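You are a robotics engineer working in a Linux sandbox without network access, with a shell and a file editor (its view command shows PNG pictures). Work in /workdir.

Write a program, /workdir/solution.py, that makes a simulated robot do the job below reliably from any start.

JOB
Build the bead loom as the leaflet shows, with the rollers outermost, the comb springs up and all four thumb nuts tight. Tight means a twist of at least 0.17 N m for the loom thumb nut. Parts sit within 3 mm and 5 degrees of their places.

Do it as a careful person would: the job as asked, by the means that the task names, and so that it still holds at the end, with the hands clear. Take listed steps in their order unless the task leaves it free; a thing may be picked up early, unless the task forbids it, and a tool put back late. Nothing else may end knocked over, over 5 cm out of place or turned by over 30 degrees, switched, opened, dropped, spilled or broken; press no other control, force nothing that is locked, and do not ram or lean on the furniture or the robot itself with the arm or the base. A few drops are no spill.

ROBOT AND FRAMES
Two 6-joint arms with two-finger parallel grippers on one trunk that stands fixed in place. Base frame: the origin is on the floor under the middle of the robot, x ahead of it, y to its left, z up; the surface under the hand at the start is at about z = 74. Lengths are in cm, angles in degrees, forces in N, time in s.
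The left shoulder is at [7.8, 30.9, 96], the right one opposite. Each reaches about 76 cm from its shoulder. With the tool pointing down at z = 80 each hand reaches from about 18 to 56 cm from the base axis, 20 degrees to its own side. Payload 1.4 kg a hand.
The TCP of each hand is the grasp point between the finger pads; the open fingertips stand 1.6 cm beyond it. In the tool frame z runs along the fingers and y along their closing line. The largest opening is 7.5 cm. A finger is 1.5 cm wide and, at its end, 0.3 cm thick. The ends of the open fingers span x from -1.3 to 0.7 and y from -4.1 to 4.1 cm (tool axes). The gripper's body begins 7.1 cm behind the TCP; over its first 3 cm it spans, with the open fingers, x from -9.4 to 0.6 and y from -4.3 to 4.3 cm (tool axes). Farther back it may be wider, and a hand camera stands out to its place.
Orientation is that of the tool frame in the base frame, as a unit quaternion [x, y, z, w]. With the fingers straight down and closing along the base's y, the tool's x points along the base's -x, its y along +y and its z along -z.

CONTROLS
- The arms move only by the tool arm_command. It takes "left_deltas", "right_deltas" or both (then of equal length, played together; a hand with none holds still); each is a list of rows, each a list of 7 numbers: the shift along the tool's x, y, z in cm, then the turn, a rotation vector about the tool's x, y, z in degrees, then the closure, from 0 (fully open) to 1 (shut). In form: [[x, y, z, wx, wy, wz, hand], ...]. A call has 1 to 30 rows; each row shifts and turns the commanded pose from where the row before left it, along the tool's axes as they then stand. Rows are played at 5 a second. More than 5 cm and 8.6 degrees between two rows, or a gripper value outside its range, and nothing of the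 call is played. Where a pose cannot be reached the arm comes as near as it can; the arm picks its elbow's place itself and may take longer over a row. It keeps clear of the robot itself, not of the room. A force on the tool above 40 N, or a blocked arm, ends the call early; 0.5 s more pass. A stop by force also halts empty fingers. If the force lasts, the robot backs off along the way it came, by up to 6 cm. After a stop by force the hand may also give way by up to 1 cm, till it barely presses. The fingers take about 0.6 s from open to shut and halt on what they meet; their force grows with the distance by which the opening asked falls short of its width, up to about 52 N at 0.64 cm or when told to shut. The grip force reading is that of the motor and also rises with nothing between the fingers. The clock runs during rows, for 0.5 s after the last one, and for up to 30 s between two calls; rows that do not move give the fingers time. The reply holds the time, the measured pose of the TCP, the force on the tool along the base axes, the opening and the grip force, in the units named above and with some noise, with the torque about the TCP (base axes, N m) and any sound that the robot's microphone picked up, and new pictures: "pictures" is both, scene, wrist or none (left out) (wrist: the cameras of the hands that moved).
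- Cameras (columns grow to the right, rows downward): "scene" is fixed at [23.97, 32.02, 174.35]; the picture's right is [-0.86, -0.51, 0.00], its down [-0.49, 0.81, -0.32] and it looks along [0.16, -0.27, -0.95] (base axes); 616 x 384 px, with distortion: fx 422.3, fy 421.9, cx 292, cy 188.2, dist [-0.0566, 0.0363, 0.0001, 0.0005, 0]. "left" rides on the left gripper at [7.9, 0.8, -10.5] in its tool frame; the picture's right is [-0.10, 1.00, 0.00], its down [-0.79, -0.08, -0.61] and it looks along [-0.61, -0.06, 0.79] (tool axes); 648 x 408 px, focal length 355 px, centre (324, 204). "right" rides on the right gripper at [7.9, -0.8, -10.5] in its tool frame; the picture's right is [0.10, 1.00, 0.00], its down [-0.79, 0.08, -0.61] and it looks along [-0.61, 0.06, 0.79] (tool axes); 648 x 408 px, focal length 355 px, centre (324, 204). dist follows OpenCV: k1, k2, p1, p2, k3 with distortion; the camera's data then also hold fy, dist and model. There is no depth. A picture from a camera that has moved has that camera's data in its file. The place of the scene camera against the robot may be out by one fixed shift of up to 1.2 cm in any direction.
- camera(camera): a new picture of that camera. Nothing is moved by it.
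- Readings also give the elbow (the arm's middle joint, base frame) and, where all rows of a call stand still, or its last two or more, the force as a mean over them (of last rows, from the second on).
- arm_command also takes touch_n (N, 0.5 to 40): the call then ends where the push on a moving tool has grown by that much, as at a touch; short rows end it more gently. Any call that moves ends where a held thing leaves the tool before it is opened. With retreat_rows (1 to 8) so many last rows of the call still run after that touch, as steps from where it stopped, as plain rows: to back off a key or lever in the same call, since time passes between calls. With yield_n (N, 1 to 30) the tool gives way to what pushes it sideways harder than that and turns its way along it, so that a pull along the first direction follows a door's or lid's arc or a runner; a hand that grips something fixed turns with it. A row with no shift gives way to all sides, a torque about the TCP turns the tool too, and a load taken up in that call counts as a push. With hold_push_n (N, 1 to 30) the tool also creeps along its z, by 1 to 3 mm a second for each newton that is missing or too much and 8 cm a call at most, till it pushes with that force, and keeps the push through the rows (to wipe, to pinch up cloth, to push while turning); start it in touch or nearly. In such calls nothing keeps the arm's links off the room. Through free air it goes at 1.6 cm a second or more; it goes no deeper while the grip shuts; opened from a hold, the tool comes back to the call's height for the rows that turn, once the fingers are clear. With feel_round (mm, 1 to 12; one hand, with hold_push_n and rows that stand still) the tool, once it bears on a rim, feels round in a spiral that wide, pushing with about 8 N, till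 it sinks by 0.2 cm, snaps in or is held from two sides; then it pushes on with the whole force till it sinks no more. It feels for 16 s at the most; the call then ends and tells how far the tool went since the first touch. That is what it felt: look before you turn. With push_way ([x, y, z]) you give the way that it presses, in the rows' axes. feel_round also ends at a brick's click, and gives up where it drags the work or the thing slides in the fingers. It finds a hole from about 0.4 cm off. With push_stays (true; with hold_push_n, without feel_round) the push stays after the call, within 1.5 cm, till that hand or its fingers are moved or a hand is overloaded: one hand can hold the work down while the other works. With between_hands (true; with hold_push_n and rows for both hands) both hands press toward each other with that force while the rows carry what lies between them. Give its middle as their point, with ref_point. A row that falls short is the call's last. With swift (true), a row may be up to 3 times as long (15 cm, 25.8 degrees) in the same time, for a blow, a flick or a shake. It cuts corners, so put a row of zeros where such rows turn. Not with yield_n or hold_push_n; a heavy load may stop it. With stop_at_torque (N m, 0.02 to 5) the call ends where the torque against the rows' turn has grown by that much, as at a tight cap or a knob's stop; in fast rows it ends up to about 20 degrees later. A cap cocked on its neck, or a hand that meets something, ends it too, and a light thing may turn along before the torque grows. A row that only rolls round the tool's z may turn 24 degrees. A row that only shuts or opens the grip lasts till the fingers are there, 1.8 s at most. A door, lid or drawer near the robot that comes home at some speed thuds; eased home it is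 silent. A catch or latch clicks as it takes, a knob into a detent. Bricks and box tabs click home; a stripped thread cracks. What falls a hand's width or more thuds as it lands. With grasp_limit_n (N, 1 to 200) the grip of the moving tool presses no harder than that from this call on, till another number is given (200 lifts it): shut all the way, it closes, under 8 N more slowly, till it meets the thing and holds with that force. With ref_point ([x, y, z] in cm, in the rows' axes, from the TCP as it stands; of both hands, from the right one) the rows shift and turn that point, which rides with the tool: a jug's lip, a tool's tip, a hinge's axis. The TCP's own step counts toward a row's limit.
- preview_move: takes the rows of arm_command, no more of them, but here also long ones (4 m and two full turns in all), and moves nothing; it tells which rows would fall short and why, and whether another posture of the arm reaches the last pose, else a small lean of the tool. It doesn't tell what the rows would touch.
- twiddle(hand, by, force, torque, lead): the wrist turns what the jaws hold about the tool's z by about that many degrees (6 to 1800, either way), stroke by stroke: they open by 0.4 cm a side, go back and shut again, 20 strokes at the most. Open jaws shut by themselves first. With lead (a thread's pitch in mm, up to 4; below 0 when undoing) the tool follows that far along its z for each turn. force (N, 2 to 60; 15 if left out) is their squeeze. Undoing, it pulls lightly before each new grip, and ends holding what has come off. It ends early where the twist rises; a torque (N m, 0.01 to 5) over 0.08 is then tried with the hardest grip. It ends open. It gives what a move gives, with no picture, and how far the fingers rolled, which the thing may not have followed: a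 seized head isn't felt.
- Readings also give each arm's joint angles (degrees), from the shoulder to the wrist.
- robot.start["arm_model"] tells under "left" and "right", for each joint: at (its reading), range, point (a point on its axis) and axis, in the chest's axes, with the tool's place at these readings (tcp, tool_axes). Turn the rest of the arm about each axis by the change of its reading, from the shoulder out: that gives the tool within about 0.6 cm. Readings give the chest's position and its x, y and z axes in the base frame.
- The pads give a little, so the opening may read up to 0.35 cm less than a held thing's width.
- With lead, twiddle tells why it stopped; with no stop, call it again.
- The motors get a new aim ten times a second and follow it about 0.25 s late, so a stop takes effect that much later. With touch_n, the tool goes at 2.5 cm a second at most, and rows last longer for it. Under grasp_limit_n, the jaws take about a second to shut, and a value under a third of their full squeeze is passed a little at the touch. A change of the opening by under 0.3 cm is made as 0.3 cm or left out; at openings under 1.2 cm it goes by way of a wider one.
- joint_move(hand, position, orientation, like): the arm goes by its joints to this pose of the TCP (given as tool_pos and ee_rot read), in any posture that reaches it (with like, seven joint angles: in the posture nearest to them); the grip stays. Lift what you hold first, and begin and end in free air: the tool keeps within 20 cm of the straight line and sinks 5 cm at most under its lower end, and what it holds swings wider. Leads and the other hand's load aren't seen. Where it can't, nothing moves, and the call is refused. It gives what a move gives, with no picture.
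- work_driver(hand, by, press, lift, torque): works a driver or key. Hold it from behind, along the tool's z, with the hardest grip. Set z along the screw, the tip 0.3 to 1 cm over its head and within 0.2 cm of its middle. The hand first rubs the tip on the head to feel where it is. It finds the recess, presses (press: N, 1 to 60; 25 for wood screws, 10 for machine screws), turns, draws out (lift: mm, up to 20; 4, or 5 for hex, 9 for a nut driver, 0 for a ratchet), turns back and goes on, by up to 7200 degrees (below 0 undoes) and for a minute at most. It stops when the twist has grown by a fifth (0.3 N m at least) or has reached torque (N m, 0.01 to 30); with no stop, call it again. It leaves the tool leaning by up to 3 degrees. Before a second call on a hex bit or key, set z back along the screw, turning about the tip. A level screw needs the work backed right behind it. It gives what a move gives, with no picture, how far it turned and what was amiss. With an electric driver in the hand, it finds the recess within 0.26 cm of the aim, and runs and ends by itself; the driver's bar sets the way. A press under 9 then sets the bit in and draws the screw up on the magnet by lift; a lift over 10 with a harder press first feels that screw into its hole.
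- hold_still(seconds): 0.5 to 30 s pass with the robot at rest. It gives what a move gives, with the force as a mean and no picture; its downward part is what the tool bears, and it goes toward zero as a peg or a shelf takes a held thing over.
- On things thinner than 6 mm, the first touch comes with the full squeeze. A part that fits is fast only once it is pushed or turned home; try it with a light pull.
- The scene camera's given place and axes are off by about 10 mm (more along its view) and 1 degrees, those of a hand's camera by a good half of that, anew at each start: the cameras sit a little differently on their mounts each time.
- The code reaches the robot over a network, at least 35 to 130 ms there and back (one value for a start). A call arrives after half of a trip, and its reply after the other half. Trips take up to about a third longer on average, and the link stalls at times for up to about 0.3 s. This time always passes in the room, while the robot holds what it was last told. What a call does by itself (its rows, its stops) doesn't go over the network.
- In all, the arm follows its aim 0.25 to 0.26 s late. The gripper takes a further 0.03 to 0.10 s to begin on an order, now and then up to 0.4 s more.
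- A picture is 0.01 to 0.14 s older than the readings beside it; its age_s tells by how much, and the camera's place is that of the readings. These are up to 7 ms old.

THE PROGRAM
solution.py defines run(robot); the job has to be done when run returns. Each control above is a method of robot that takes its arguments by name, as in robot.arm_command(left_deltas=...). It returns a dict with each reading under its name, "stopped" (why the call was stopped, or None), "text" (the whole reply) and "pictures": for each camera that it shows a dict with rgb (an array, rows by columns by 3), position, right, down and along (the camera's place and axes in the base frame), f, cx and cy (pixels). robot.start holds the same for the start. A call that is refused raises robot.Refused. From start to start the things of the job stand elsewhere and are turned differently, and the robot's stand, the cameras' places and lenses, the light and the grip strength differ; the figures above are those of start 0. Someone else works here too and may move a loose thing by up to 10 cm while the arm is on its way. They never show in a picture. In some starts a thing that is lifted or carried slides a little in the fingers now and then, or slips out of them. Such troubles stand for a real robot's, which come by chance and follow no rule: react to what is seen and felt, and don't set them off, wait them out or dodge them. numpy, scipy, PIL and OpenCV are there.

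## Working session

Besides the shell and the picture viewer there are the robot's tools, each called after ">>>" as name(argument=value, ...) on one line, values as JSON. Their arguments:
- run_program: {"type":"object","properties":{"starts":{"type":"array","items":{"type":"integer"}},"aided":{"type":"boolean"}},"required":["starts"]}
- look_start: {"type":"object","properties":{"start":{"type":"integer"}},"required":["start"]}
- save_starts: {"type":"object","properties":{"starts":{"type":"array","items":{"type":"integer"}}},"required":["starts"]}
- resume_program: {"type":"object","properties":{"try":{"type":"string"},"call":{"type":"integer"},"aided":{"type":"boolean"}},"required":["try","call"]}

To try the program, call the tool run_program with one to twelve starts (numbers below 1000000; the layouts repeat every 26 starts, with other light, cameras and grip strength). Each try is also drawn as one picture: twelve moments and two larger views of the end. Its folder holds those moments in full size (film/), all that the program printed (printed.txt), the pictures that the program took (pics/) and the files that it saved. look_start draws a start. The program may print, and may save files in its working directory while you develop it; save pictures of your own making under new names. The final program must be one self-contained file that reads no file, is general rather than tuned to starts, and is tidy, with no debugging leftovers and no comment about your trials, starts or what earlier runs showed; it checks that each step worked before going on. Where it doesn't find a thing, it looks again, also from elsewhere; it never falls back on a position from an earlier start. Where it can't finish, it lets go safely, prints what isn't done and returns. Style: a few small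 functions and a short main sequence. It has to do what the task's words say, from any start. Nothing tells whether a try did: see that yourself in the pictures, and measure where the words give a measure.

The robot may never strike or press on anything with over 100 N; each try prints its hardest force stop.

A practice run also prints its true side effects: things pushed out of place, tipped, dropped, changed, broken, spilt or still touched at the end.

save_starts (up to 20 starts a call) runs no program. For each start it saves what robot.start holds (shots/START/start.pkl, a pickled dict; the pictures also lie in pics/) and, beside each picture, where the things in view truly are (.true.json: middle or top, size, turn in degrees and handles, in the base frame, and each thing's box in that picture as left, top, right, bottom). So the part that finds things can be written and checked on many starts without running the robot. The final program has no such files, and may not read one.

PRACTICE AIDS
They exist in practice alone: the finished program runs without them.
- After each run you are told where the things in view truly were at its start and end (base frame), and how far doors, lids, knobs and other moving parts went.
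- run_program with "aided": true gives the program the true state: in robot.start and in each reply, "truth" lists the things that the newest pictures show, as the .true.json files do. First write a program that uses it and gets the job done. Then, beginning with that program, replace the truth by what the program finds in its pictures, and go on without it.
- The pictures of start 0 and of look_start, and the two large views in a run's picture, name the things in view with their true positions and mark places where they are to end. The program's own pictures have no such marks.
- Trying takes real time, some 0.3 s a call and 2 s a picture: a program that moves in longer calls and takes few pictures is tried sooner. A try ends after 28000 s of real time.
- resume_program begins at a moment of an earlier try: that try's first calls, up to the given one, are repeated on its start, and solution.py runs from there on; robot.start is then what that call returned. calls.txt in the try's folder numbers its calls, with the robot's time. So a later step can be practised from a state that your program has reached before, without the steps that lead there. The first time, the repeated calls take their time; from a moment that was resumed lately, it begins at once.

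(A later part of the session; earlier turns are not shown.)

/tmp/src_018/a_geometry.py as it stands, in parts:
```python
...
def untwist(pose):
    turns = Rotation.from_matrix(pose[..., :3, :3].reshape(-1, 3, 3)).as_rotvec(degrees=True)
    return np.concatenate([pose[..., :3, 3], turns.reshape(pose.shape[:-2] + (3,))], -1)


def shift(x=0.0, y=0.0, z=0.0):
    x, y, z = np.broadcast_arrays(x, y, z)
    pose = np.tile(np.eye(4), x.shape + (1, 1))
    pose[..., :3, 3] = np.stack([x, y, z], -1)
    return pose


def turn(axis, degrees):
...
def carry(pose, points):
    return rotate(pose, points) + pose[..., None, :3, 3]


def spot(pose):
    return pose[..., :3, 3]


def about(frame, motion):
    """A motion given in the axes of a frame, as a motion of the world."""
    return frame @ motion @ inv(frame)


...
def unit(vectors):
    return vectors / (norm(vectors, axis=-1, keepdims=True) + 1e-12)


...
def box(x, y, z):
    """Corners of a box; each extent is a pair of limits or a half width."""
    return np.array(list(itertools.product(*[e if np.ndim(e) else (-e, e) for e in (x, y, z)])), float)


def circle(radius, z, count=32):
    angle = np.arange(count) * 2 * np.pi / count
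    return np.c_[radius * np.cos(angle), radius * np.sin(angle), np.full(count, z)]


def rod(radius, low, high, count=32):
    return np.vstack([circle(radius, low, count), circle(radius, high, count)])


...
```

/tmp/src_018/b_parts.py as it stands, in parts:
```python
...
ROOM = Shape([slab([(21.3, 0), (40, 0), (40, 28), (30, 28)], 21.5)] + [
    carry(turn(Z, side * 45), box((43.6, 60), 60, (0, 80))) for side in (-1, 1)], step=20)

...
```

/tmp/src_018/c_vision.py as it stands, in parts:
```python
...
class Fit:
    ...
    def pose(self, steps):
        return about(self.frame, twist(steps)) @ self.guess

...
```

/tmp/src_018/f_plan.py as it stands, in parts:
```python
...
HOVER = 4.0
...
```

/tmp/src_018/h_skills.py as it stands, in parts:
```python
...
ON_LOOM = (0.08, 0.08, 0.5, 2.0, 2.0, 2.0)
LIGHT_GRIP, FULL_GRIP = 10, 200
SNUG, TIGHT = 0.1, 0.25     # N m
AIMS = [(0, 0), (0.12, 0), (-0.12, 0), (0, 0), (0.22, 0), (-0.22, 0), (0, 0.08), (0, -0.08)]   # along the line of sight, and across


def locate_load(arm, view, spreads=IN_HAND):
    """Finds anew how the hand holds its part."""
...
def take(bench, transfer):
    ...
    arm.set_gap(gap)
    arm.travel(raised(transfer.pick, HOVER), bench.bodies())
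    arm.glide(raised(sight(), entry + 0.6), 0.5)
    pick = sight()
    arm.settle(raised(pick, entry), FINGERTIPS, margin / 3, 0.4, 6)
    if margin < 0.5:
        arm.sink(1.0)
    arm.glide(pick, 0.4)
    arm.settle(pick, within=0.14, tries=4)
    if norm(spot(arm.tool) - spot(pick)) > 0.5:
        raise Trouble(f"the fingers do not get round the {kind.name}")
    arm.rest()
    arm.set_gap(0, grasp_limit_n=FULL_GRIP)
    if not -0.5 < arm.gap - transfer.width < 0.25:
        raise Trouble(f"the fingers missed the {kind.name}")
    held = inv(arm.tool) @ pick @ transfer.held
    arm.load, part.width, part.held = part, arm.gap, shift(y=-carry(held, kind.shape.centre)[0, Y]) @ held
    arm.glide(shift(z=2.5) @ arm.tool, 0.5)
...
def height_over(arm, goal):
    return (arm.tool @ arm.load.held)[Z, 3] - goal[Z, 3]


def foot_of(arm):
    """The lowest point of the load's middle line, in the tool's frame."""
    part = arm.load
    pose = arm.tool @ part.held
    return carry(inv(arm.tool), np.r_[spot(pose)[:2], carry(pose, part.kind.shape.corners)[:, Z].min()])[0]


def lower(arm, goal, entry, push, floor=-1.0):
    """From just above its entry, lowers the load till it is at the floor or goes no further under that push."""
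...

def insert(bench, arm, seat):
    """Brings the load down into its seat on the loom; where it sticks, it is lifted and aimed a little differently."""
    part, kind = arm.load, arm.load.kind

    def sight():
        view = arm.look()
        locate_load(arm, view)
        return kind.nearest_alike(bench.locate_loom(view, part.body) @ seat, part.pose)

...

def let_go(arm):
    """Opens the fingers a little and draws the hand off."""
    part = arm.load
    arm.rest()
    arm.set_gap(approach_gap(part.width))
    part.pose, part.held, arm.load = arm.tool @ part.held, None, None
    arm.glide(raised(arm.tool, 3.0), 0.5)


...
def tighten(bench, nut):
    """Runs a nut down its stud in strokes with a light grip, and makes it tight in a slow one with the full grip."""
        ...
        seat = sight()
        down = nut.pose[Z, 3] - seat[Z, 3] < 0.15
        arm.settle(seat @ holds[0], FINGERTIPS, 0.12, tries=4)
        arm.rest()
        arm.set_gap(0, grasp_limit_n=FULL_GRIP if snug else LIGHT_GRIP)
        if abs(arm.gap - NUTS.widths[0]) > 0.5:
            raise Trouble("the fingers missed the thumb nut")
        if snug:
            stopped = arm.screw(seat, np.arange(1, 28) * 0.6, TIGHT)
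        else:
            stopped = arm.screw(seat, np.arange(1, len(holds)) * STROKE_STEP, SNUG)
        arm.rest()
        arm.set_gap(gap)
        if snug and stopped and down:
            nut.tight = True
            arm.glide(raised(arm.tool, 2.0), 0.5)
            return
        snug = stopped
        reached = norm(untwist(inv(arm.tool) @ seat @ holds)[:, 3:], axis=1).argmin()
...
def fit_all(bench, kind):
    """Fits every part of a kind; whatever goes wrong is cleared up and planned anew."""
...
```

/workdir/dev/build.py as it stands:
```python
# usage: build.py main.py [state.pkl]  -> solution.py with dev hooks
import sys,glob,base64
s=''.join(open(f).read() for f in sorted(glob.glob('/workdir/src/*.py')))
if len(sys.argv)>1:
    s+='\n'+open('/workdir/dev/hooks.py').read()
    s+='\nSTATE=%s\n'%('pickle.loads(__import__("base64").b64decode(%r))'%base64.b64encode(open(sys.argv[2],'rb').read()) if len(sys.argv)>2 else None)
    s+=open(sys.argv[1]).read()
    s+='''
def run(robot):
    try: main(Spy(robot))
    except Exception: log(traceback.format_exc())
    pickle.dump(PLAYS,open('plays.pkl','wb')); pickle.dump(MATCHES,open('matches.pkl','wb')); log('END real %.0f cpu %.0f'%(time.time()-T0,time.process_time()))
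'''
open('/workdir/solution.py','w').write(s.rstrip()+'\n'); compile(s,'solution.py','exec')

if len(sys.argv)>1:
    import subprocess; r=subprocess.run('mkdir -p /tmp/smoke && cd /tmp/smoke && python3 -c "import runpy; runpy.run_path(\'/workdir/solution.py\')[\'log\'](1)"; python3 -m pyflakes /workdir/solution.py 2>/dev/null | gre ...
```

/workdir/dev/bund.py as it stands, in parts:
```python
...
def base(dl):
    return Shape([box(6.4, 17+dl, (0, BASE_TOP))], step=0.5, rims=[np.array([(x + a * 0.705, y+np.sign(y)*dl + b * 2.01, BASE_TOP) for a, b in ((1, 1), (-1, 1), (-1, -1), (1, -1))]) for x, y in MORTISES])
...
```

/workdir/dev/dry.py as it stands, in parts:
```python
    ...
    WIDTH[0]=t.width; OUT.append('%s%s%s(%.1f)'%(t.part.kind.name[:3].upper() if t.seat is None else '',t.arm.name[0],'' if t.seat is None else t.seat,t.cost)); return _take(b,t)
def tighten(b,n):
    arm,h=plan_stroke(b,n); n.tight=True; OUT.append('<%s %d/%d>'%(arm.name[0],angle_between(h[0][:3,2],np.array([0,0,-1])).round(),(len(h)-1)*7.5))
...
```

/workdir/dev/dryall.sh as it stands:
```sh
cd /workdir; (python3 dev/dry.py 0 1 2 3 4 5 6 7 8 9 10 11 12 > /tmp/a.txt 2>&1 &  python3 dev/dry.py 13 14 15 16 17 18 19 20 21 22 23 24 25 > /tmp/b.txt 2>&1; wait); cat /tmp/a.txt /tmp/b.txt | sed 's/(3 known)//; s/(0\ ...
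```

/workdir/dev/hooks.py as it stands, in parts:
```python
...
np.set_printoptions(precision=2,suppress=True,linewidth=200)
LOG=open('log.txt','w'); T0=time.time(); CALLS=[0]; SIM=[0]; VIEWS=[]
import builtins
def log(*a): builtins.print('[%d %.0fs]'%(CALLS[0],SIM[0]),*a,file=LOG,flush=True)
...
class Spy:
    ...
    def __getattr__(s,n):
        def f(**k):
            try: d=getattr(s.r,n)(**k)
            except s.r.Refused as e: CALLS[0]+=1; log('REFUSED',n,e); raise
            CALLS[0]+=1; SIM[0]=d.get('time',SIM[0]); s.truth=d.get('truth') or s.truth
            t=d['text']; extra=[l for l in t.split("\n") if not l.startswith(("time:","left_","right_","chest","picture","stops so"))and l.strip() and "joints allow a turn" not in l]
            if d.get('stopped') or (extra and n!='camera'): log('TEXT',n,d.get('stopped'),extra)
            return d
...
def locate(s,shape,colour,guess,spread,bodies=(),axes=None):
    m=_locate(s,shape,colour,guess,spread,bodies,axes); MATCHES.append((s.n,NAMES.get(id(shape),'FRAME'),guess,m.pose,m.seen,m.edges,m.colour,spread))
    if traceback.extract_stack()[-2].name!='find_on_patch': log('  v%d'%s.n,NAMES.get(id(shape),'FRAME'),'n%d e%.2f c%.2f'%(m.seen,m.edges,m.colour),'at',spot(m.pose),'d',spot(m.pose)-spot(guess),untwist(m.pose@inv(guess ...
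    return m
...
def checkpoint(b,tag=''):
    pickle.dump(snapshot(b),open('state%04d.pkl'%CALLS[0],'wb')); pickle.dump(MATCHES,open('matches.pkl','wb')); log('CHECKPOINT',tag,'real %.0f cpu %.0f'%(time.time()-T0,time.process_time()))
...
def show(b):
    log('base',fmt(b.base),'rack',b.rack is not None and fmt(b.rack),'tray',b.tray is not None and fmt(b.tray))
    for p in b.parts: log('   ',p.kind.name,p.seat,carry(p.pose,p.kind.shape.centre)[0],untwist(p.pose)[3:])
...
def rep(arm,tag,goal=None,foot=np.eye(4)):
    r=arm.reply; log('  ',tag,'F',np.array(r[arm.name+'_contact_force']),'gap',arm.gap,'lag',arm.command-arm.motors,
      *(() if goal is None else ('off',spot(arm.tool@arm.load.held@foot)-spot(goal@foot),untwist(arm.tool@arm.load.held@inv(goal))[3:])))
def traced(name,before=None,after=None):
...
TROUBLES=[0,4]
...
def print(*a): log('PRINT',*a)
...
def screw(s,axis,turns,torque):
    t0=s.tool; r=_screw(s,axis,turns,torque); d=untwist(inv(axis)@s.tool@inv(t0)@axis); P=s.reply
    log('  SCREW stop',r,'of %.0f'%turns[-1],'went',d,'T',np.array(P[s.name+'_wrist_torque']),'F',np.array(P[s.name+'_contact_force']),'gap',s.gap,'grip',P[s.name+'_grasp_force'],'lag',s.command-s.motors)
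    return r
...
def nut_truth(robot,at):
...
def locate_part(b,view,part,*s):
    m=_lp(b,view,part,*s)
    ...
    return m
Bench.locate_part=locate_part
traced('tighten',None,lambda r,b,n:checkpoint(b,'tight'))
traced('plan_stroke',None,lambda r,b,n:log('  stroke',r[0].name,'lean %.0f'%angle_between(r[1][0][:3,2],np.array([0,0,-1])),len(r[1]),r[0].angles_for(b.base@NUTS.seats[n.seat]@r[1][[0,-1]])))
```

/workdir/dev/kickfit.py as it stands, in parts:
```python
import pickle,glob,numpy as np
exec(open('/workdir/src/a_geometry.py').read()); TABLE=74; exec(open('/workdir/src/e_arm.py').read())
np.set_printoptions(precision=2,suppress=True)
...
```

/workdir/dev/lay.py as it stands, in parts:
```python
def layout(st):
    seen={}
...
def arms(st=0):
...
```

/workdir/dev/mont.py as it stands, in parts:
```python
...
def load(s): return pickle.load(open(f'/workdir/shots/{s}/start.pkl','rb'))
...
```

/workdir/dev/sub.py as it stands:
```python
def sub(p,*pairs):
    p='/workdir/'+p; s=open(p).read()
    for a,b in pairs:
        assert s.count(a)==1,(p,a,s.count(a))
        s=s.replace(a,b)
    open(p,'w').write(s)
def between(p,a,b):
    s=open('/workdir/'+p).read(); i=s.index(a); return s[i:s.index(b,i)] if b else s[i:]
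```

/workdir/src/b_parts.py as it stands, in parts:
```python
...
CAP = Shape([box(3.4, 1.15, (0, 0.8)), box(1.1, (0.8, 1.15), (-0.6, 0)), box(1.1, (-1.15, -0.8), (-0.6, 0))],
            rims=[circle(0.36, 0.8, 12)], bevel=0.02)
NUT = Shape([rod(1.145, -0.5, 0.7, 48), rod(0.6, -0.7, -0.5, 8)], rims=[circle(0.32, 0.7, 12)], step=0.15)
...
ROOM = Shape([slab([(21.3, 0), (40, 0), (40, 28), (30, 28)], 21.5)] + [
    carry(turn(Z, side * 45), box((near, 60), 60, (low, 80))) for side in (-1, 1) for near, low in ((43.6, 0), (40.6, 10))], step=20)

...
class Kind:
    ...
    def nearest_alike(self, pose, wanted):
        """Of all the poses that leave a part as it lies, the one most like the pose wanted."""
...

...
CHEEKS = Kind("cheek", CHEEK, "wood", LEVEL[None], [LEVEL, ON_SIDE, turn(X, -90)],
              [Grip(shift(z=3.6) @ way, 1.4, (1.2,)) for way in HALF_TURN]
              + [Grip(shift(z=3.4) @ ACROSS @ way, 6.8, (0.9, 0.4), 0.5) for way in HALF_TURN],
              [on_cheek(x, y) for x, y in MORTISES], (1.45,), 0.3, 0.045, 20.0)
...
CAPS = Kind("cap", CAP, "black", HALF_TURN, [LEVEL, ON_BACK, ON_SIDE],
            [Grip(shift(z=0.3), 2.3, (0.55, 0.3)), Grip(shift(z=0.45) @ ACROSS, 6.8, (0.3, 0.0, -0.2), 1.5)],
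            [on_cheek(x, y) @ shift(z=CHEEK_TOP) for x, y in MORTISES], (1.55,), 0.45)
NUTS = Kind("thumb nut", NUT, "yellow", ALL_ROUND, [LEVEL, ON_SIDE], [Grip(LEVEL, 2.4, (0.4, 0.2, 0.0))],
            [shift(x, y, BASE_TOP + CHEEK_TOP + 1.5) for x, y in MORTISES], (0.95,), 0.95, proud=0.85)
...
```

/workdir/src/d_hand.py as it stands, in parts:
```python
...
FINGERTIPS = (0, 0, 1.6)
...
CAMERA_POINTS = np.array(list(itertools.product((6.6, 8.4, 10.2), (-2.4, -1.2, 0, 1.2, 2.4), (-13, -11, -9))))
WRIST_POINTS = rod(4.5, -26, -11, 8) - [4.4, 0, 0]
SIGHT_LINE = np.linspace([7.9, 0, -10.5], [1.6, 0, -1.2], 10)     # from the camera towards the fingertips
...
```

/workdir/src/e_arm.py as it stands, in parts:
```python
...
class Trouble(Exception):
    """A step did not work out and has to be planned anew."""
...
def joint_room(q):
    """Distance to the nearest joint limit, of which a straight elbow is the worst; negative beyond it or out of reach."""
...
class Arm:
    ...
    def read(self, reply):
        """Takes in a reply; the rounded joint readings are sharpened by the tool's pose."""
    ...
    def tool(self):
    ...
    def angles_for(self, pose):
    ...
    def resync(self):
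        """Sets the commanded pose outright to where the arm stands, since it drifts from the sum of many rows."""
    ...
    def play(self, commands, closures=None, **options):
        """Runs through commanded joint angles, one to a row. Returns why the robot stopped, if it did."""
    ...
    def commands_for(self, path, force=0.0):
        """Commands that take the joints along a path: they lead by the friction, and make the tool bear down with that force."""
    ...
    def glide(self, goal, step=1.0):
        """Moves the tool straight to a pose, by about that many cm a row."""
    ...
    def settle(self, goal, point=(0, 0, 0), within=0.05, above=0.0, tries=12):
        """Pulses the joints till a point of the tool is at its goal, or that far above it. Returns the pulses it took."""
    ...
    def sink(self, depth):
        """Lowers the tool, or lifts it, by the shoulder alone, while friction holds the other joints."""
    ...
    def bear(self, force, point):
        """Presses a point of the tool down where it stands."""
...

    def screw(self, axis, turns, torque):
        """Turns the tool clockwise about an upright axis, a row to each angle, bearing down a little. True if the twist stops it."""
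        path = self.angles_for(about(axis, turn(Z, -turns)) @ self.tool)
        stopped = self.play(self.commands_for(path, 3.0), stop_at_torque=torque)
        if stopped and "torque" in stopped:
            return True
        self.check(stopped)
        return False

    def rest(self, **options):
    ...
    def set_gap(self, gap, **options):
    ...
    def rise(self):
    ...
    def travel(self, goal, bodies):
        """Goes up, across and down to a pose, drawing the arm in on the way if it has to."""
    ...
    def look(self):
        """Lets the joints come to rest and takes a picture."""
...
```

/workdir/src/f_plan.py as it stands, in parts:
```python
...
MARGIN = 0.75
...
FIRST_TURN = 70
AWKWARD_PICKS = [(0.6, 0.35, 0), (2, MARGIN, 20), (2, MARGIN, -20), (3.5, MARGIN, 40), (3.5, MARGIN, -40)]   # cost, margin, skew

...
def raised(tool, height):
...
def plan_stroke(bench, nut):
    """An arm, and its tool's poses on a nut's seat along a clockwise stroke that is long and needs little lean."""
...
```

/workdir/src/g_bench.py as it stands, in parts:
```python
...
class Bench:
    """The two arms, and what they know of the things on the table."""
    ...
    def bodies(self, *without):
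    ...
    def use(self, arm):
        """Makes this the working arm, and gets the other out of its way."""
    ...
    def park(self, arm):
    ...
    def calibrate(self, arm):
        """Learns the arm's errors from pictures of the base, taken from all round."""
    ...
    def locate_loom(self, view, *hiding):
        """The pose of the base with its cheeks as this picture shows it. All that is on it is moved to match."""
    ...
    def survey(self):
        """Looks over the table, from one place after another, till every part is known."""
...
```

```bash
cd /workdir; cat > /tmp/e2.py <<'E'
exec(open('dev/sub.py').read())
sub('src/e_arm.py',
(between('src/e_arm.py','    def screw(self','        stopped = self.play(self.commands_for(path, 3.0)'),
'''    def screw(self, point, turns, torque):
        """Turns the tool clockwise about a point's plumb line, a row to each angle, bearing down a little. True if the twist stops it."""
        path = self.angles_for(about(shift(*point), turn(Z, -turns)) @ self.tool)
        path = path[np.cumprod(joint_room(path) > -1) > 0]
        if not len(path):
            raise Trouble("the hand can turn no farther")
'''))
sub('src/h_skills.py',
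('tries=4)\n    if norm(spot(arm.tool) - spot(pick))','tries=7)\n    if norm(spot(arm.tool) - spot(pick))'),
(between('src/h_skills.py','def insert(','def let_go'),'''def sight_seat(bench, arm, seat):
    """Finds the load in the hand and the loom in a new picture. Returns the load's pose in that seat."""
    view = arm.look()
    locate_load(arm, view)
    return arm.load.kind.nearest_alike(bench.locate_loom(view, arm.load.body) @ seat, arm.load.pose)


def is_fast(bench, arm):
    """Tries the nut in the hand with a light pull: it is fast if the cap under it comes along."""
    nut, heights = arm.load, []
    cap = min((part for part in bench.parts if part.kind is CAPS), key=lambda part: norm(spot(part.pose) - spot(nut.pose)))
    for lift in (0, 0.4):
        if lift:
            arm.sink(-lift)
        match = arm.look().locate(CAP, CAPS.colour, cap.pose, (0.05, 0.05, 0.5, 1, 1, 1), [(NUT, arm.tool @ nut.held)])
        heights.append((match.pose[Z, 3], (arm.tool @ nut.held)[Z, 3]))
    cap_rise, nut_rise = np.diff(heights, axis=0)[0]
    return cap_rise > 0.4 * nut_rise


def start_thread(bench, arm, seat):
    """Gives a nut that rests on its stud a first turn. True if it has caught."""
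    nut, start = arm.load, arm.tool
    arm.screw(spot(start @ nut.held), np.arange(5, FIRST_TURN + 1, 5), SNUG)
    goal = sight_seat(bench, arm, seat)
    miss, sight = spot(nut.pose) - spot(goal) - [0, 0, STUD_TIP], unit(spot(goal) - spot(arm.tool @ arm.mount))
    if norm(np.cross(miss, sight)) < SURE and norm(miss) < 0.45:
        return True
    if is_fast(bench, arm):
        arm.sink(0.4)
        arm.bear(6, foot_of(arm))
        return True
    arm.sink(-1.0)
    arm.glide(shift(z=1.2) @ start)
    return False


def insert(bench, arm, seat):
    """Brings the load down into its seat on the loom; where it sticks, it is lifted and aimed a little differently."""
    part, kind = arm.load, arm.load.kind
    sight = functools.partial(sight_seat, bench, arm, seat)

    def enter(entry, floor):
        goal = sight()
        for along, across in AIMS:
            x, y = unit(spot(goal)[:2] - spot(arm.tool @ arm.mount)[:2])
            aim = shift(along * x - across * y, along * y + across * x, entry)
            for _ in range(4):
                if arm.settle(aim @ goal @ inv(part.held), foot_of(arm), kind.within, 0.4, 8) == 0:
                    break
                goal = sight()
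            lower(arm, goal, entry, kind.push, floor)
            goal = sight()
            if start_thread(bench, arm, seat) if kind is NUTS else height_over(arm, goal) < max(kind.drop, floor + 0.3):
                return
            arm.sink(height_over(arm, goal) - entry - 0.55)
            goal = sight()
        raise Trouble(f"the {kind.name} does not go into its place")

    goal = bench.base @ seat
    for _ in range(3):
        arm.travel(shift(z=min(kind.entries[0] + 2, HOVER)) @ goal @ inv(part.held), bench.bodies())
        goal = sight()
        if norm(spot(goal)[:2] - spot(part.pose)[:2]) < 1.2:
            break
    arm.glide(shift(z=kind.entries[0] + 0.55) @ goal @ inv(part.held), 0.4)
    for entry, following in zip(kind.entries, [*kind.entries[1:], -1.4]):
        enter(entry, following + 0.4)


'''),
('SNUG, TIGHT = 0.1, 0.25     # N m\n','SNUG, TIGHT = 0.1, 0.25     # N m\nSTUD_TIP = 0.55             # how far above its seat a nut lies on the tip of its stud\nSURE = 0.13\n'),
('arm.screw(seat, np.arange(1, 28)','arm.screw(spot(seat), np.arange(1, 28)'),
('arm.screw(seat, np.arange(1, len(holds))','arm.screw(spot(seat), np.arange(1, len(holds))'),
)
sub('dev/hooks.py',
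("d=untwist(inv(axis)@s.tool@inv(t0)@axis)","d=untwist(inv(shift(*axis))@s.tool@inv(t0)@shift(*axis))"),
("            CALLS[0]+=1; SIM[0]=","            if CALLS[0]>=MAXCALLS[0]: raise SystemError('call cap')\n            CALLS[0]+=1; SIM[0]="),
("SIM=[0];","SIM=[0]; MAXCALLS=[2500];"),
("traced('tighten'","""traced('start_thread',None,lambda r,b,a,s:log('  caught',r))
traced('is_fast',None,lambda r,b,a:log('  fast',r))
_ss=sight_seat
def sight_seat(b,arm,seat):
    g=_ss(b,arm,seat)
    if arm.load.kind is NUTS:
        miss=spot(arm.load.pose)-spot(g)-[0,0,STUD_TIP]; sg=unit(spot(g)-spot(arm.tool@arm.mount)); t=nut_truth(arm.robot,spot(g))
        log('  nutmiss',miss,'perp %.2f'%norm(np.cross(miss,sg)),'tilt',untwist(arm.load.pose@inv(g))[3:5],'truth',t and t['centre'])
    return g
traced('tighten'"""))
E
python3 /tmp/e2.py; cat > dev/m8.py <<'E'
def which(robot):
    return STARTS[min(STARTS,key=lambda k:norm(np.array(k)-robot.start['left_tool_pos']))]
SURE=-1
def main(robot):
    seat,stairs=which(robot); TROUBLES[1]=3; MAXCALLS[0]=380
    Bench.free_seats=lambda b,kind:[s for s in [seat] if s not in {p.seat for p in b.parts if p.kind is kind}]
    b=Bench(robot)
    for a in b.arms: a.resync()
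    b.park(b.arms[1])
    for a in b.arms:
        b.calibrate(a); log(a.name,a.errors,untwist(a.mount))
    checkpoint(b); b.survey(); show(b); checkpoint(b)
    for kind in (CHEEKS,CAPS,NUTS):
        if not fit_all(b,kind): return
    if stairs:
        nut=[p for p in b.parts if p.tight][0]; arm,holds=plan_stroke(b,nut); b.use(arm); seat=b.base@NUTS.seats[nut.seat]
        arm.set_gap(3.9); arm.travel(raised(seat@holds[0],2),b.bodies()); seat=b.locate_loom(arm.look())@NUTS.seats[nut.seat]; arm.glide(seat@holds[0],.4); arm.settle(seat@holds[0],FINGERTIPS,.1)
        arm.rest(); arm.set_gap(0,grasp_limit_n=200)
        for T in (.15,.25,.35,.5,.7):
            arm.screw(spot(seat),np.arange(1,28)*.5,T); arm.rest(); rep(arm,'rest'); v=arm.look(); b.locate_loom(v); b.locate_part(v,nut,ON_LOOM)
        arm.set_gap(3.9); arm.rise()
    checkpoint(b)
STARTS={(28.41, 42.86, 98.87): (0, 0), (32.43, 9.48, 95.99): (3, 1), (25.39, 47.09, 95.7): (2, 1), (28.76, 42.32, 95.67): (1, 0)}
E
python3 - <<'E'
import re
p='/workdir/dev/dry.py'; s=open(p).read()
s=s.replace("def tighten(b,n):","def start_thread(b,a,s): return True\ndef tighten(b,n):")
open(p,'w').write(s)
E
timeout 500 python3 dev/dry.py 0 2 | cut -c1-300; timeout 500 python3 dev/dry.py 4 19 | cut -c1-300
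```

```text
0 | l1(0.1) l3(0.1) skew20 E l0(9.7) E l2(2.1) | tight l1(3.8) r0(0.1) | r0(0.6) COMr(2.7) l1(0.1) | skew20 l1(11.4) skew20 l3(5.8) r0(5.2) E r2(13.9) | (3 known) THUr(3.0) l1(0.4) <l 8/135> r0(3.0) <r 20/120> r2(0.2) <r 4/135> 26s 412
2 | l1(0.1) l3(0.1) CHEl(2.7) r0(0.1) l2(1.3) | r1(1.3) tight r0(2.6) | r1(2.2) r0(0.1) | l1(1.5) l3(0.7) r0(1.7) r2(0.7) | (3 known) l1(0.1) <l 4/135> r0(0.1) <r 4/135> r2(0.3) <r 4/135> 16s 387
4 | CHEl(4.1) r0(1.5) l1(0.4) l3(0.1) E CHEl(4.3) r2(0.1) | r0(0.3) ROLr(2.7) l1(0.1) | COMr(3.0) l1(0.2) r0(1.0) | E l1(4.8) skew40 E CAPr(23.5) l3(0.1) skew40 r0(12.9) skew40 l2(9.5) | (3 known) r0(4.2) <r 24/105> r2(1.0) <r 4/135> THUr(12.9) l1(1.9) <l 16/120> 26s 509
19 | l1(0.1) l3(0.1) E l0(3.4) l2(0.1) | l1(0.3) r0(0.5) | r0(2.0) [comb bar: no way to bring a comb bar to its place] [comb bar: no way to bring a comb bar to its place] [comb bar: no way to bring a comb bar to its place] FAILED 6s 174
```

```bash
cd /workdir; cat > /tmp/e3.py <<'E'
exec(open('dev/sub.py').read())
sub('src/b_parts.py',
('''    carry(turn(Z, side * 45), box((near, 60), 60, (low, 80))) for side in (-1, 1) for near, low in ((43.6, 0), (40.6, 10))], step=20)''',
'''    carry(turn(Z, side * 45), box((43.6, 60), 60, (0, 80))) for side in (-1, 1)], step=20)'''))
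sub('src/d_hand.py',('WRIST_POINTS = rod(4.5, -26, -11, 8) - [4.4, 0, 0]','WRIST_POINTS = np.vstack([rod(4.5, -26, -11, 8), circle(7.0, -16.6, 16)]) - [4.4, 0, 0]'))
E
python3 /tmp/e3.py; (timeout 500 python3 dev/dry.py 0 2 | cut -c1-300)& timeout 500 python3 dev/dry.py 4 19 | cut -c1-300; wait; grep -E "^(0|2|4|19) " /tmp/a.txt /tmp/b.txt | cut -c1-300
```

```text
0 | l1(0.1) l3(0.1) E l0(8.2) E l2(2.1) | tight l1(3.8) r0(0.1) | r0(0.6) COMr(2.7) l1(0.1) | skew20 l1(11.4) E r0(6.9) skew20 l3(5.8) r2(5.2) | (3 known) THUr(3.0) l1(0.4) <l 8/135> r0(3.0) <r 20/120> r2(0.2) <r 4/135> 40s 414
2 | l1(0.1) l3(0.1) CHEl(2.7) r0(0.1) l2(1.3) | r0(0.1) r1(1.8) | r1(2.2) r0(0.1) | l1(1.5) l3(0.7) r0(1.7) r2(0.7) | (3 known) l1(0.1) <l 4/135> r0(0.1) <r 4/135> r2(0.1) <r 4/135> 25s 385
4 | CHEl(4.1) r0(1.5) l1(0.4) l3(0.1) E CHEl(4.3) r2(0.1) | r0(0.3) ROLr(2.7) l1(0.1) | COMr(3.0) l1(0.2) r0(1.0) | E l1(4.8) E r0(10.2) skew40 l3(9.0) skew40 r2(12.7) | (3 known) r0(4.2) <r 24/105> r2(0.8) <r 4/135> THUr(10.1) l1(1.9) <l 16/120> 38s 484
19 | l1(0.1) l3(0.1) E l0(3.4) l2(0.1) | l1(0.3) r0(0.5) | r0(2.0) skew40 COMr(14.9) l1(0.1) | l1(0.1) E l0(7.1) skew40 r2(12.5) E l3(5.2) | (3 known) THUr(2.9) l1(0.3) <l 8/135> r0(8.6) <l 24/90> r2(1.4) <l 8/135> 40s 411
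/tmp/a.txt:0 | l1(0.0) l3(0.0) E l0(2.3) E l2(1.1) | l1(2.0) r0(0.1) | r0(0.3) COMr(2.5) l1(0.0) | l1(3.5) r0(1.4) skew20 l3(3.8) r2(1.4) | (3 known) THUr(2.5) l1(0.0) <l 8/135> r0(1.2) <r 24/135> r2(0.0) <r 4/135> 38s 411
/tmp/a.txt:2 | l1(0.0) l0(1.8) l3(0.0) l2(1.0) | r1(0.9) r0(0.1) | r1(1.2) r0(0.0) | l1(0.7) l3(0.6) r0(0.7) r2(0.6) | (3 known) l1(0.0) <l 0/135> r0(0.0) <r 0/135> r2(0.0) <r 0/135> 28s 360
/tmp/a.txt:4 | l1(0.2) l3(0.0) E l0(3.7) l2(1.4) | r0(0.2) r1(3.8) | COMr(2.8) l1(0.1) r0(0.3) | l1(2.7) E r0(4.0) E l3(4.3) E r2(5.0) | (3 known) r0(1.7) <r 28/120> r2(0.2) <r 8/135> THUr(5.2) l1(0.8) <l 20/135> 29s 415
/tmp/b.txt:19 | l1(0.0) l3(0.0) E l0(1.2) l2(0.1) | l1(0.2) r0(0.3) | r0(1.2) skew40 COMr(8.5) l1(0.0) | l1(0.0) E l3(3.3) skew20 r0(5.1) E l2(3.1) | (3 known) l1(2.4) <l 8/135> r0(2.3) <l 32/120> r2(0.4) <l 8/135> 25s 386
```

View /workdir/start0/pics/000_scene.png

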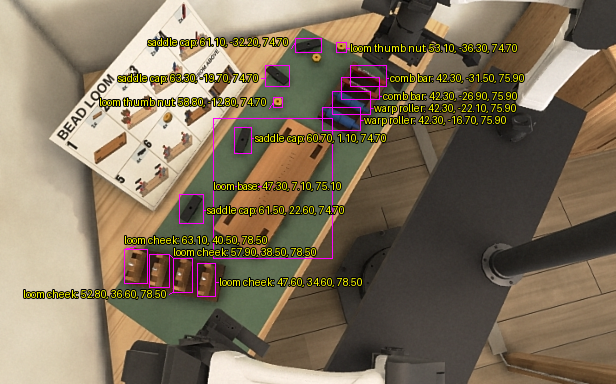

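```bash
cd /workdir; cat dev/lay.py; python3 - <<'E'
exec(open('/workdir/dev/lib.py').read()); exec(open('/workdir/dev/lay.py').read())
for st in (0,4,19):
    base,parts=layout(st); print(st,spot(base),untwist(base)[5:],[(p.kind.name[:3],*spot(p.pose)[:2].round().astype(int).tolist(),int(np.degrees(np.arctan2(p.pose[1,0],p.pose[0,0])))) for p in parts if p.kind in(CAPS,NUTS)])
E
```

```text
def layout(st):
    seen={}
    for c in ('scene','left','right'):
        for t in json.load(open(f'/workdir/shots/{st}/pics/000_{c}.true.json'))['things']: seen[(t['name'],tuple(t['centre']))]=t
    return from_truth(seen.values())
def from_truth(T):
    parts=[];B=None
    for t in T:
        n=t['name'];P=shift(*t['centre'])@turn(Z,t['yaw'])
        if n=='loom base': B=P@turn(Z,90)@shift(z=-1.1)
        if n=='loom cheek': parts.append(Part(CHEEKS,P@shift(z=-2.55)))
        if n=='saddle cap': parts.append(Part(CAPS,P@shift(z=-.1)))
        if n=='warp roller': parts.append(Part(ROLLERS,P@turn(X,90)))
        if n=='comb bar': parts.append(Part(COMBS,P@turn(Z,90)@shift(z=-.55)))
        if n=='loom thumb nut': parts.append(Part(NUTS,P))
    return B,parts
class Rob: pass
def arms(st=0):
    r=Rob(); r.start=pickle.load(open(f'/workdir/shots/{st}/start.pkl','rb')); return [Arm(r,n) for n in ('left','right')]
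0 [47.3  7.1 74. ] [0.] [('cap', 62, 23, -87), ('cap', 61, 1, -74), ('cap', 63, -20, 169), ('cap', 61, -32, 48), ('thu', 34, -38, -52), ('thu', 59, -13, -26), ('thu', 53, -36, -46)]
4 [50.8  3.5 74. ] [0.] [('cap', 61, 25, 56), ('cap', 64, 17, -69), ('cap', 69, -19, -43), ('cap', 63, -39, 59), ('thu', 58, -35, -59), ('thu', 63, -20, 156), ('thu', 66, -31, 12)]
19 [47.3 14.2 74. ] [0.] [('cap', 62, 30, -105), ('cap', 34, 0, 129), ('cap', 62, 14, -81), ('cap', 62, 0, -104), ('thu', 54, -8, -173), ('thu', 65, -8, -124), ('thu', 51, -30, -80)]
```

```bash
cd /workdir; cat > /tmp/e4.py <<'E'
exec(open('dev/sub.py').read())
sub('src/f_plan.py',('(2, MARGIN, 20), (2, MARGIN, -20), (3.5, MARGIN, 40), (3.5, MARGIN, -40)]','(3, MARGIN, 20), (3, MARGIN, -20), (5, MARGIN, 40), (5, MARGIN, -40)]'))
E
python3 /tmp/e4.py; python3 dev/build.py dev/m8.py; (nohup bash dev/dryall.sh > /tmp/dry_out.txt 2>&1 &)
```

```text
(no output)
```

>>> run_program(starts=[0,2,4,19], aided=true)

```text
start 0: the program ran to its end; ended at 669 s after 381 calls; force stops 0; side effects: loom nut is still touched; picture: runs/019_start0/film.png
truly, at the start (base frame, cm): loom base middle [47.3, 7.1, 75.1], turned -90.0 degrees; loom cheek middle [47.6, 34.6, 78.5], turned -69.0 degrees; saddle cap middle [61.5, 22.6, 74.7], turned -87.0 degrees; loom cheek middle [52.8, 36.6, 78.5], turned 111.0 degrees; saddle cap middle [60.7, 1.1, 74.7], turned -74.0 degrees; loom cheek middle [57.9, 38.5, 78.5], turned -69.0 degrees; saddle cap middle [63.3, -19.7, 74.7], turned 169.0 degrees; loom cheek middle [63.1, 40.5, 78.5], turned -69.0 degrees; saddle cap middle [61.1, -32.2, 74.7], turned 48.0 degrees; warp roller middle [42.3, -16.7, 75.9], turned -90.0 degrees; comb bar middle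 [42.3, -26.9, 75.9], turned -90.0 degrees; warp roller middle [42.3, -22.1, 75.9], turned -90.0 degrees; comb bar middle [42.3, -31.5, 75.9], turned -90.0 degrees; loom thumb nut middle [34.3, -37.8, 74.7], turned -52.0 degrees; loom thumb nut middle [58.8, -12.8, 74.7], turned -26.0 degrees; loom thumb nut middle [53.1, -36.3, 74.7], turned -46.0 degrees
truly, at the end (base frame, cm): loom base middle [47.3, 7.1, 75.1], turned -90.0 degrees; loom cheek middle [51.8, -5.4, 78.7], turned -90.0 degrees; saddle cap middle [61.5, 22.6, 74.7], turned -87.0 degrees; loom cheek middle [52.8, 36.6, 78.5], turned 111.0 degrees; saddle cap middle [60.7, 1.1, 74.7], turned -74.0 degrees; loom cheek middle [57.9, 38.5, 78.5], turned -69.0 degrees; saddle cap middle [51.8, -5.5, 81.3], turned -90.0 degrees; loom cheek middle [63.1, 40.5, 78.5], turned -69.0 degrees; warp roller middle [42.3, -16.7, 75.9], turned -90.0 degrees; comb bar middle [42.3, -26.9, 75.9], turned -90.0 degrees; warp roller middle [42.3, -22.1, 75.9], turned -90.0 degrees; comb bar middle [42.3, -31.5, 75.9], turned -90.0 degrees; loom thumb nut middle [51.7, -6.5, 84.6], turned -48.0 degrees; loom thumb nut middle [58.8, -12.8, 74.7], turned -26.0 degrees; roller cradle middle [42.3, -23.9, 75.0], turned -90.0 degrees; leaflet middle [78.7, 7.1, 87.3], turned -90.0 degrees

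start 2: the program ran to its end; ended at 764 s after 381 calls; force stops 0; side effects: loom nut is still touched; picture: runs/019_start2/film.png
truly, at the start (base frame, cm): loom base middle [40.2, 0.0, 75.1], turned -90.0 degrees; loom cheek middle [36.0, 32.7, 78.5], turned -112.0 degrees; saddle cap middle [53.5, 17.1, 74.7], turned 37.0 degrees; loom cheek middle [41.1, 30.7, 78.5], turned 68.0 degrees; saddle cap middle [54.1, 5.4, 74.7], turned -92.0 degrees; loom cheek middle [46.2, 28.6, 78.5], turned -112.0 degrees; saddle cap middle [54.8, -5.8, 74.7], turned -88.0 degrees; loom cheek middle [51.3, 26.6, 78.5], turned -112.0 degrees; saddle cap middle [55.0, -20.3, 74.7], turned -76.0 degrees; warp roller middle [35.2, -23.8, 75.9], turned -90.0 degrees; comb bar middle [43.3, -42.7, 75.2], turned -44.0 degrees; warp roller middle [54.2, -39.6, 75.2], turned 148.0 degrees; comb bar middle [29.6, -44.0, 75.2], turned -67.0 degrees; loom thumb nut middle [48.3, -23.8, 74.7], turned 96.0 degrees; loom thumb nut middle [25.5, -16.3, 74.7], turned -149.0 degrees; loom thumb nut middle [55.8, -29.5, 74.7], turned -120.0 degrees
truly, at the end (base frame, cm): loom base middle [40.2, 0.0, 75.1], turned -90.0 degrees; loom cheek middle [35.7, 12.5, 78.7], turned 90.0 degrees; saddle cap middle [35.6, 12.4, 81.3], turned -91.0 degrees; loom cheek middle [41.1, 30.7, 78.5], turned 68.0 degrees; saddle cap middle [54.1, 5.4, 74.7], turned -92.0 degrees; loom cheek middle [46.2, 28.6, 78.5], turned -112.0 degrees; saddle cap middle [54.8, -5.8, 74.7], turned -88.0 degrees; loom cheek middle [51.3, 26.6, 78.5], turned -112.0 degrees; saddle cap middle [55.0, -20.3, 74.7], turned -76.0 degrees; warp roller middle [35.2, -23.8, 75.9], turned -90.0 degrees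; comb bar middle [43.3, -42.7, 75.2], turned -44.0 degrees; warp roller middle [54.2, -39.6, 75.2], turned 148.0 degrees; comb bar middle [29.6, -44.0, 75.2], turned -67.0 degrees; loom thumb nut middle [48.3, -23.8, 74.7], turned 96.0 degrees; loom thumb nut middle [51.0, -34.5, 74.7], turned 140.0 degrees; loom thumb nut middle [35.7, 12.5, 82.7], turned -39.0 degrees

start 4: the program ran to its end; ended at 778 s after 381 calls; force stops 0; side effects: none; picture: runs/019_start4/film.png
truly, at the start (base frame, cm): loom base middle [50.8, 3.5, 75.1], turned -90.0 degrees; loom cheek middle [41.7, 34.1, 78.5], turned -93.0 degrees; saddle cap middle [61.3, 24.6, 74.7], turned 56.0 degrees; loom cheek middle [47.2, 33.9, 78.5], turned 87.0 degrees; saddle cap middle [64.3, 17.2, 74.7], turned -69.0 degrees; loom cheek middle [52.6, 33.6, 78.5], turned -93.0 degrees; saddle cap middle [68.6, -18.6, 74.7], turned -43.0 degrees; loom cheek middle [58.1, 33.3, 78.5], turned -93.0 degrees; saddle cap middle [62.6, -38.6, 74.7], turned 60.0 degrees; warp roller middle [45.8, -20.3, 75.9], turned -90.0 degrees; comb bar middle [45.8, -30.5, 75.9], turned -90.0 degrees; warp roller middle [45.8, -25.7, 75.9], turned -90.0 degrees; comb bar middle [40.8, -40.9, 75.2], turned 55.0 degrees; loom thumb nut middle [57.6, -35.1, 74.7], turned -59.0 degrees; loom thumb nut middle [63.0, -20.5, 74.7], turned 156.0 degrees; loom thumb nut middle [66.3, -30.7, 74.7], turned 12.0 degrees
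truly, at the end (base frame, cm): loom base middle [50.9, 3.5, 75.1], turned -90.0 degrees; loom cheek middle [55.4, 16.0, 78.7], turned 90.0 degrees; saddle cap middle [55.4, 16.1, 81.3], turned 92.0 degrees; loom cheek middle [47.2, 33.9, 78.5], turned 87.0 degrees; saddle cap middle [64.3, 17.2, 74.7], turned -69.0 degrees; loom cheek middle [52.6, 33.6, 78.5], turned -93.0 degrees; saddle cap middle [68.6, -18.6, 74.7], turned -43.0 degrees; loom cheek middle [58.1, 33.3, 78.5], turned -93.0 degrees; saddle cap middle [62.6, -38.6, 74.7], turned 60.0 degrees; warp roller middle [45.8, -20.3, 75.9], turned -90.0 degrees; comb bar middle [45.8, -30.5, 75.9], turned -90.0 degrees; warp roller middle [45.8, -25.7, 75.9], turned -90.0 degrees; comb bar middle [40.8, -40.9, 75.2], turned 55.0 degrees; loom thumb nut middle [57.6, -35.1, 74.7], turned -59.0 degrees; loom thumb nut middle [63.0, -20.5, 74.7], turned 156.0 degrees; loom thumb nut middle [66.3, -30.7, 74.7], turned 12.0 degrees

start 19: the program ran to its end; ended at 681 s after 381 calls; force stops 0; side effects: loom nut is still touched; picture: runs/019_start19/film.png
truly, at the start (base frame, cm): loom base middle [47.3, 14.2, 75.1], turned -90.0 degrees; loom cheek middle [40.6, 43.9, 78.5], turned -86.0 degrees; saddle cap middle [62.3, 30.2, 74.7], turned -105.0 degrees; loom cheek middle [46.1, 44.3, 78.5], turned 94.0 degrees; saddle cap middle [33.7, -0.3, 74.7], turned 129.0 degrees; loom cheek middle [51.5, 44.7, 78.5], turned -86.0 degrees; saddle cap middle [62.2, 13.5, 74.7], turned -81.0 degrees; loom cheek middle [57.0, 45.2, 78.5], turned -86.0 degrees; saddle cap middle [62.2, -0.3, 74.7], turned -104.0 degrees; warp roller middle [33.6, -11.7, 75.2], turned 150.0 degrees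; comb bar middle [66.3, -20.4, 75.2], turned 162.0 degrees; warp roller middle [42.3, -15.0, 75.9], turned -90.0 degrees; comb bar middle [35.2, -29.1, 75.2], turned 179.0 degrees; loom thumb nut middle [54.4, -8.4, 74.7], turned -173.0 degrees; loom thumb nut middle [64.7, -8.3, 74.7], turned -124.0 degrees; loom thumb nut middle [50.8, -29.5, 74.7], turned -80.0 degrees
truly, at the end (base frame, cm): loom base middle [47.3, 14.2, 75.1], turned -90.0 degrees; loom cheek middle [42.8, 1.6, 78.7], turned -90.0 degrees; saddle cap middle [62.3, 30.2, 74.7], turned -105.0 degrees; loom cheek middle [46.1, 44.3, 78.5], turned 94.0 degrees; saddle cap middle [42.8, 1.7, 81.3], turned 90.0 degrees; loom cheek middle [51.5, 44.7, 78.5], turned -86.0 degrees; saddle cap middle [62.2, 13.5, 74.7], turned -81.0 degrees; loom cheek middle [57.0, 45.2, 78.5], turned -86.0 degrees; saddle cap middle [62.2, -0.3, 74.7], turned -104.0 degrees; warp roller middle [33.6, -11.7, 75.2], turned 150.0 degrees; comb bar middle [66.3, -20.4, 75.2], turned 162.0 degrees; warp roller middle [42.3, -15.0, 75.9], turned -90.0 degrees; comb bar middle [35.2, -29.1, 75.2], turned 179.0 degrees; loom thumb nut middle [54.4, -8.4, 74.7], turned -173.0 degrees; loom thumb nut middle [64.7, -8.3, 74.7], turned -124.0 degrees; loom thumb nut middle [42.8, 2.1, 84.5], turned 127.0 degrees
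```

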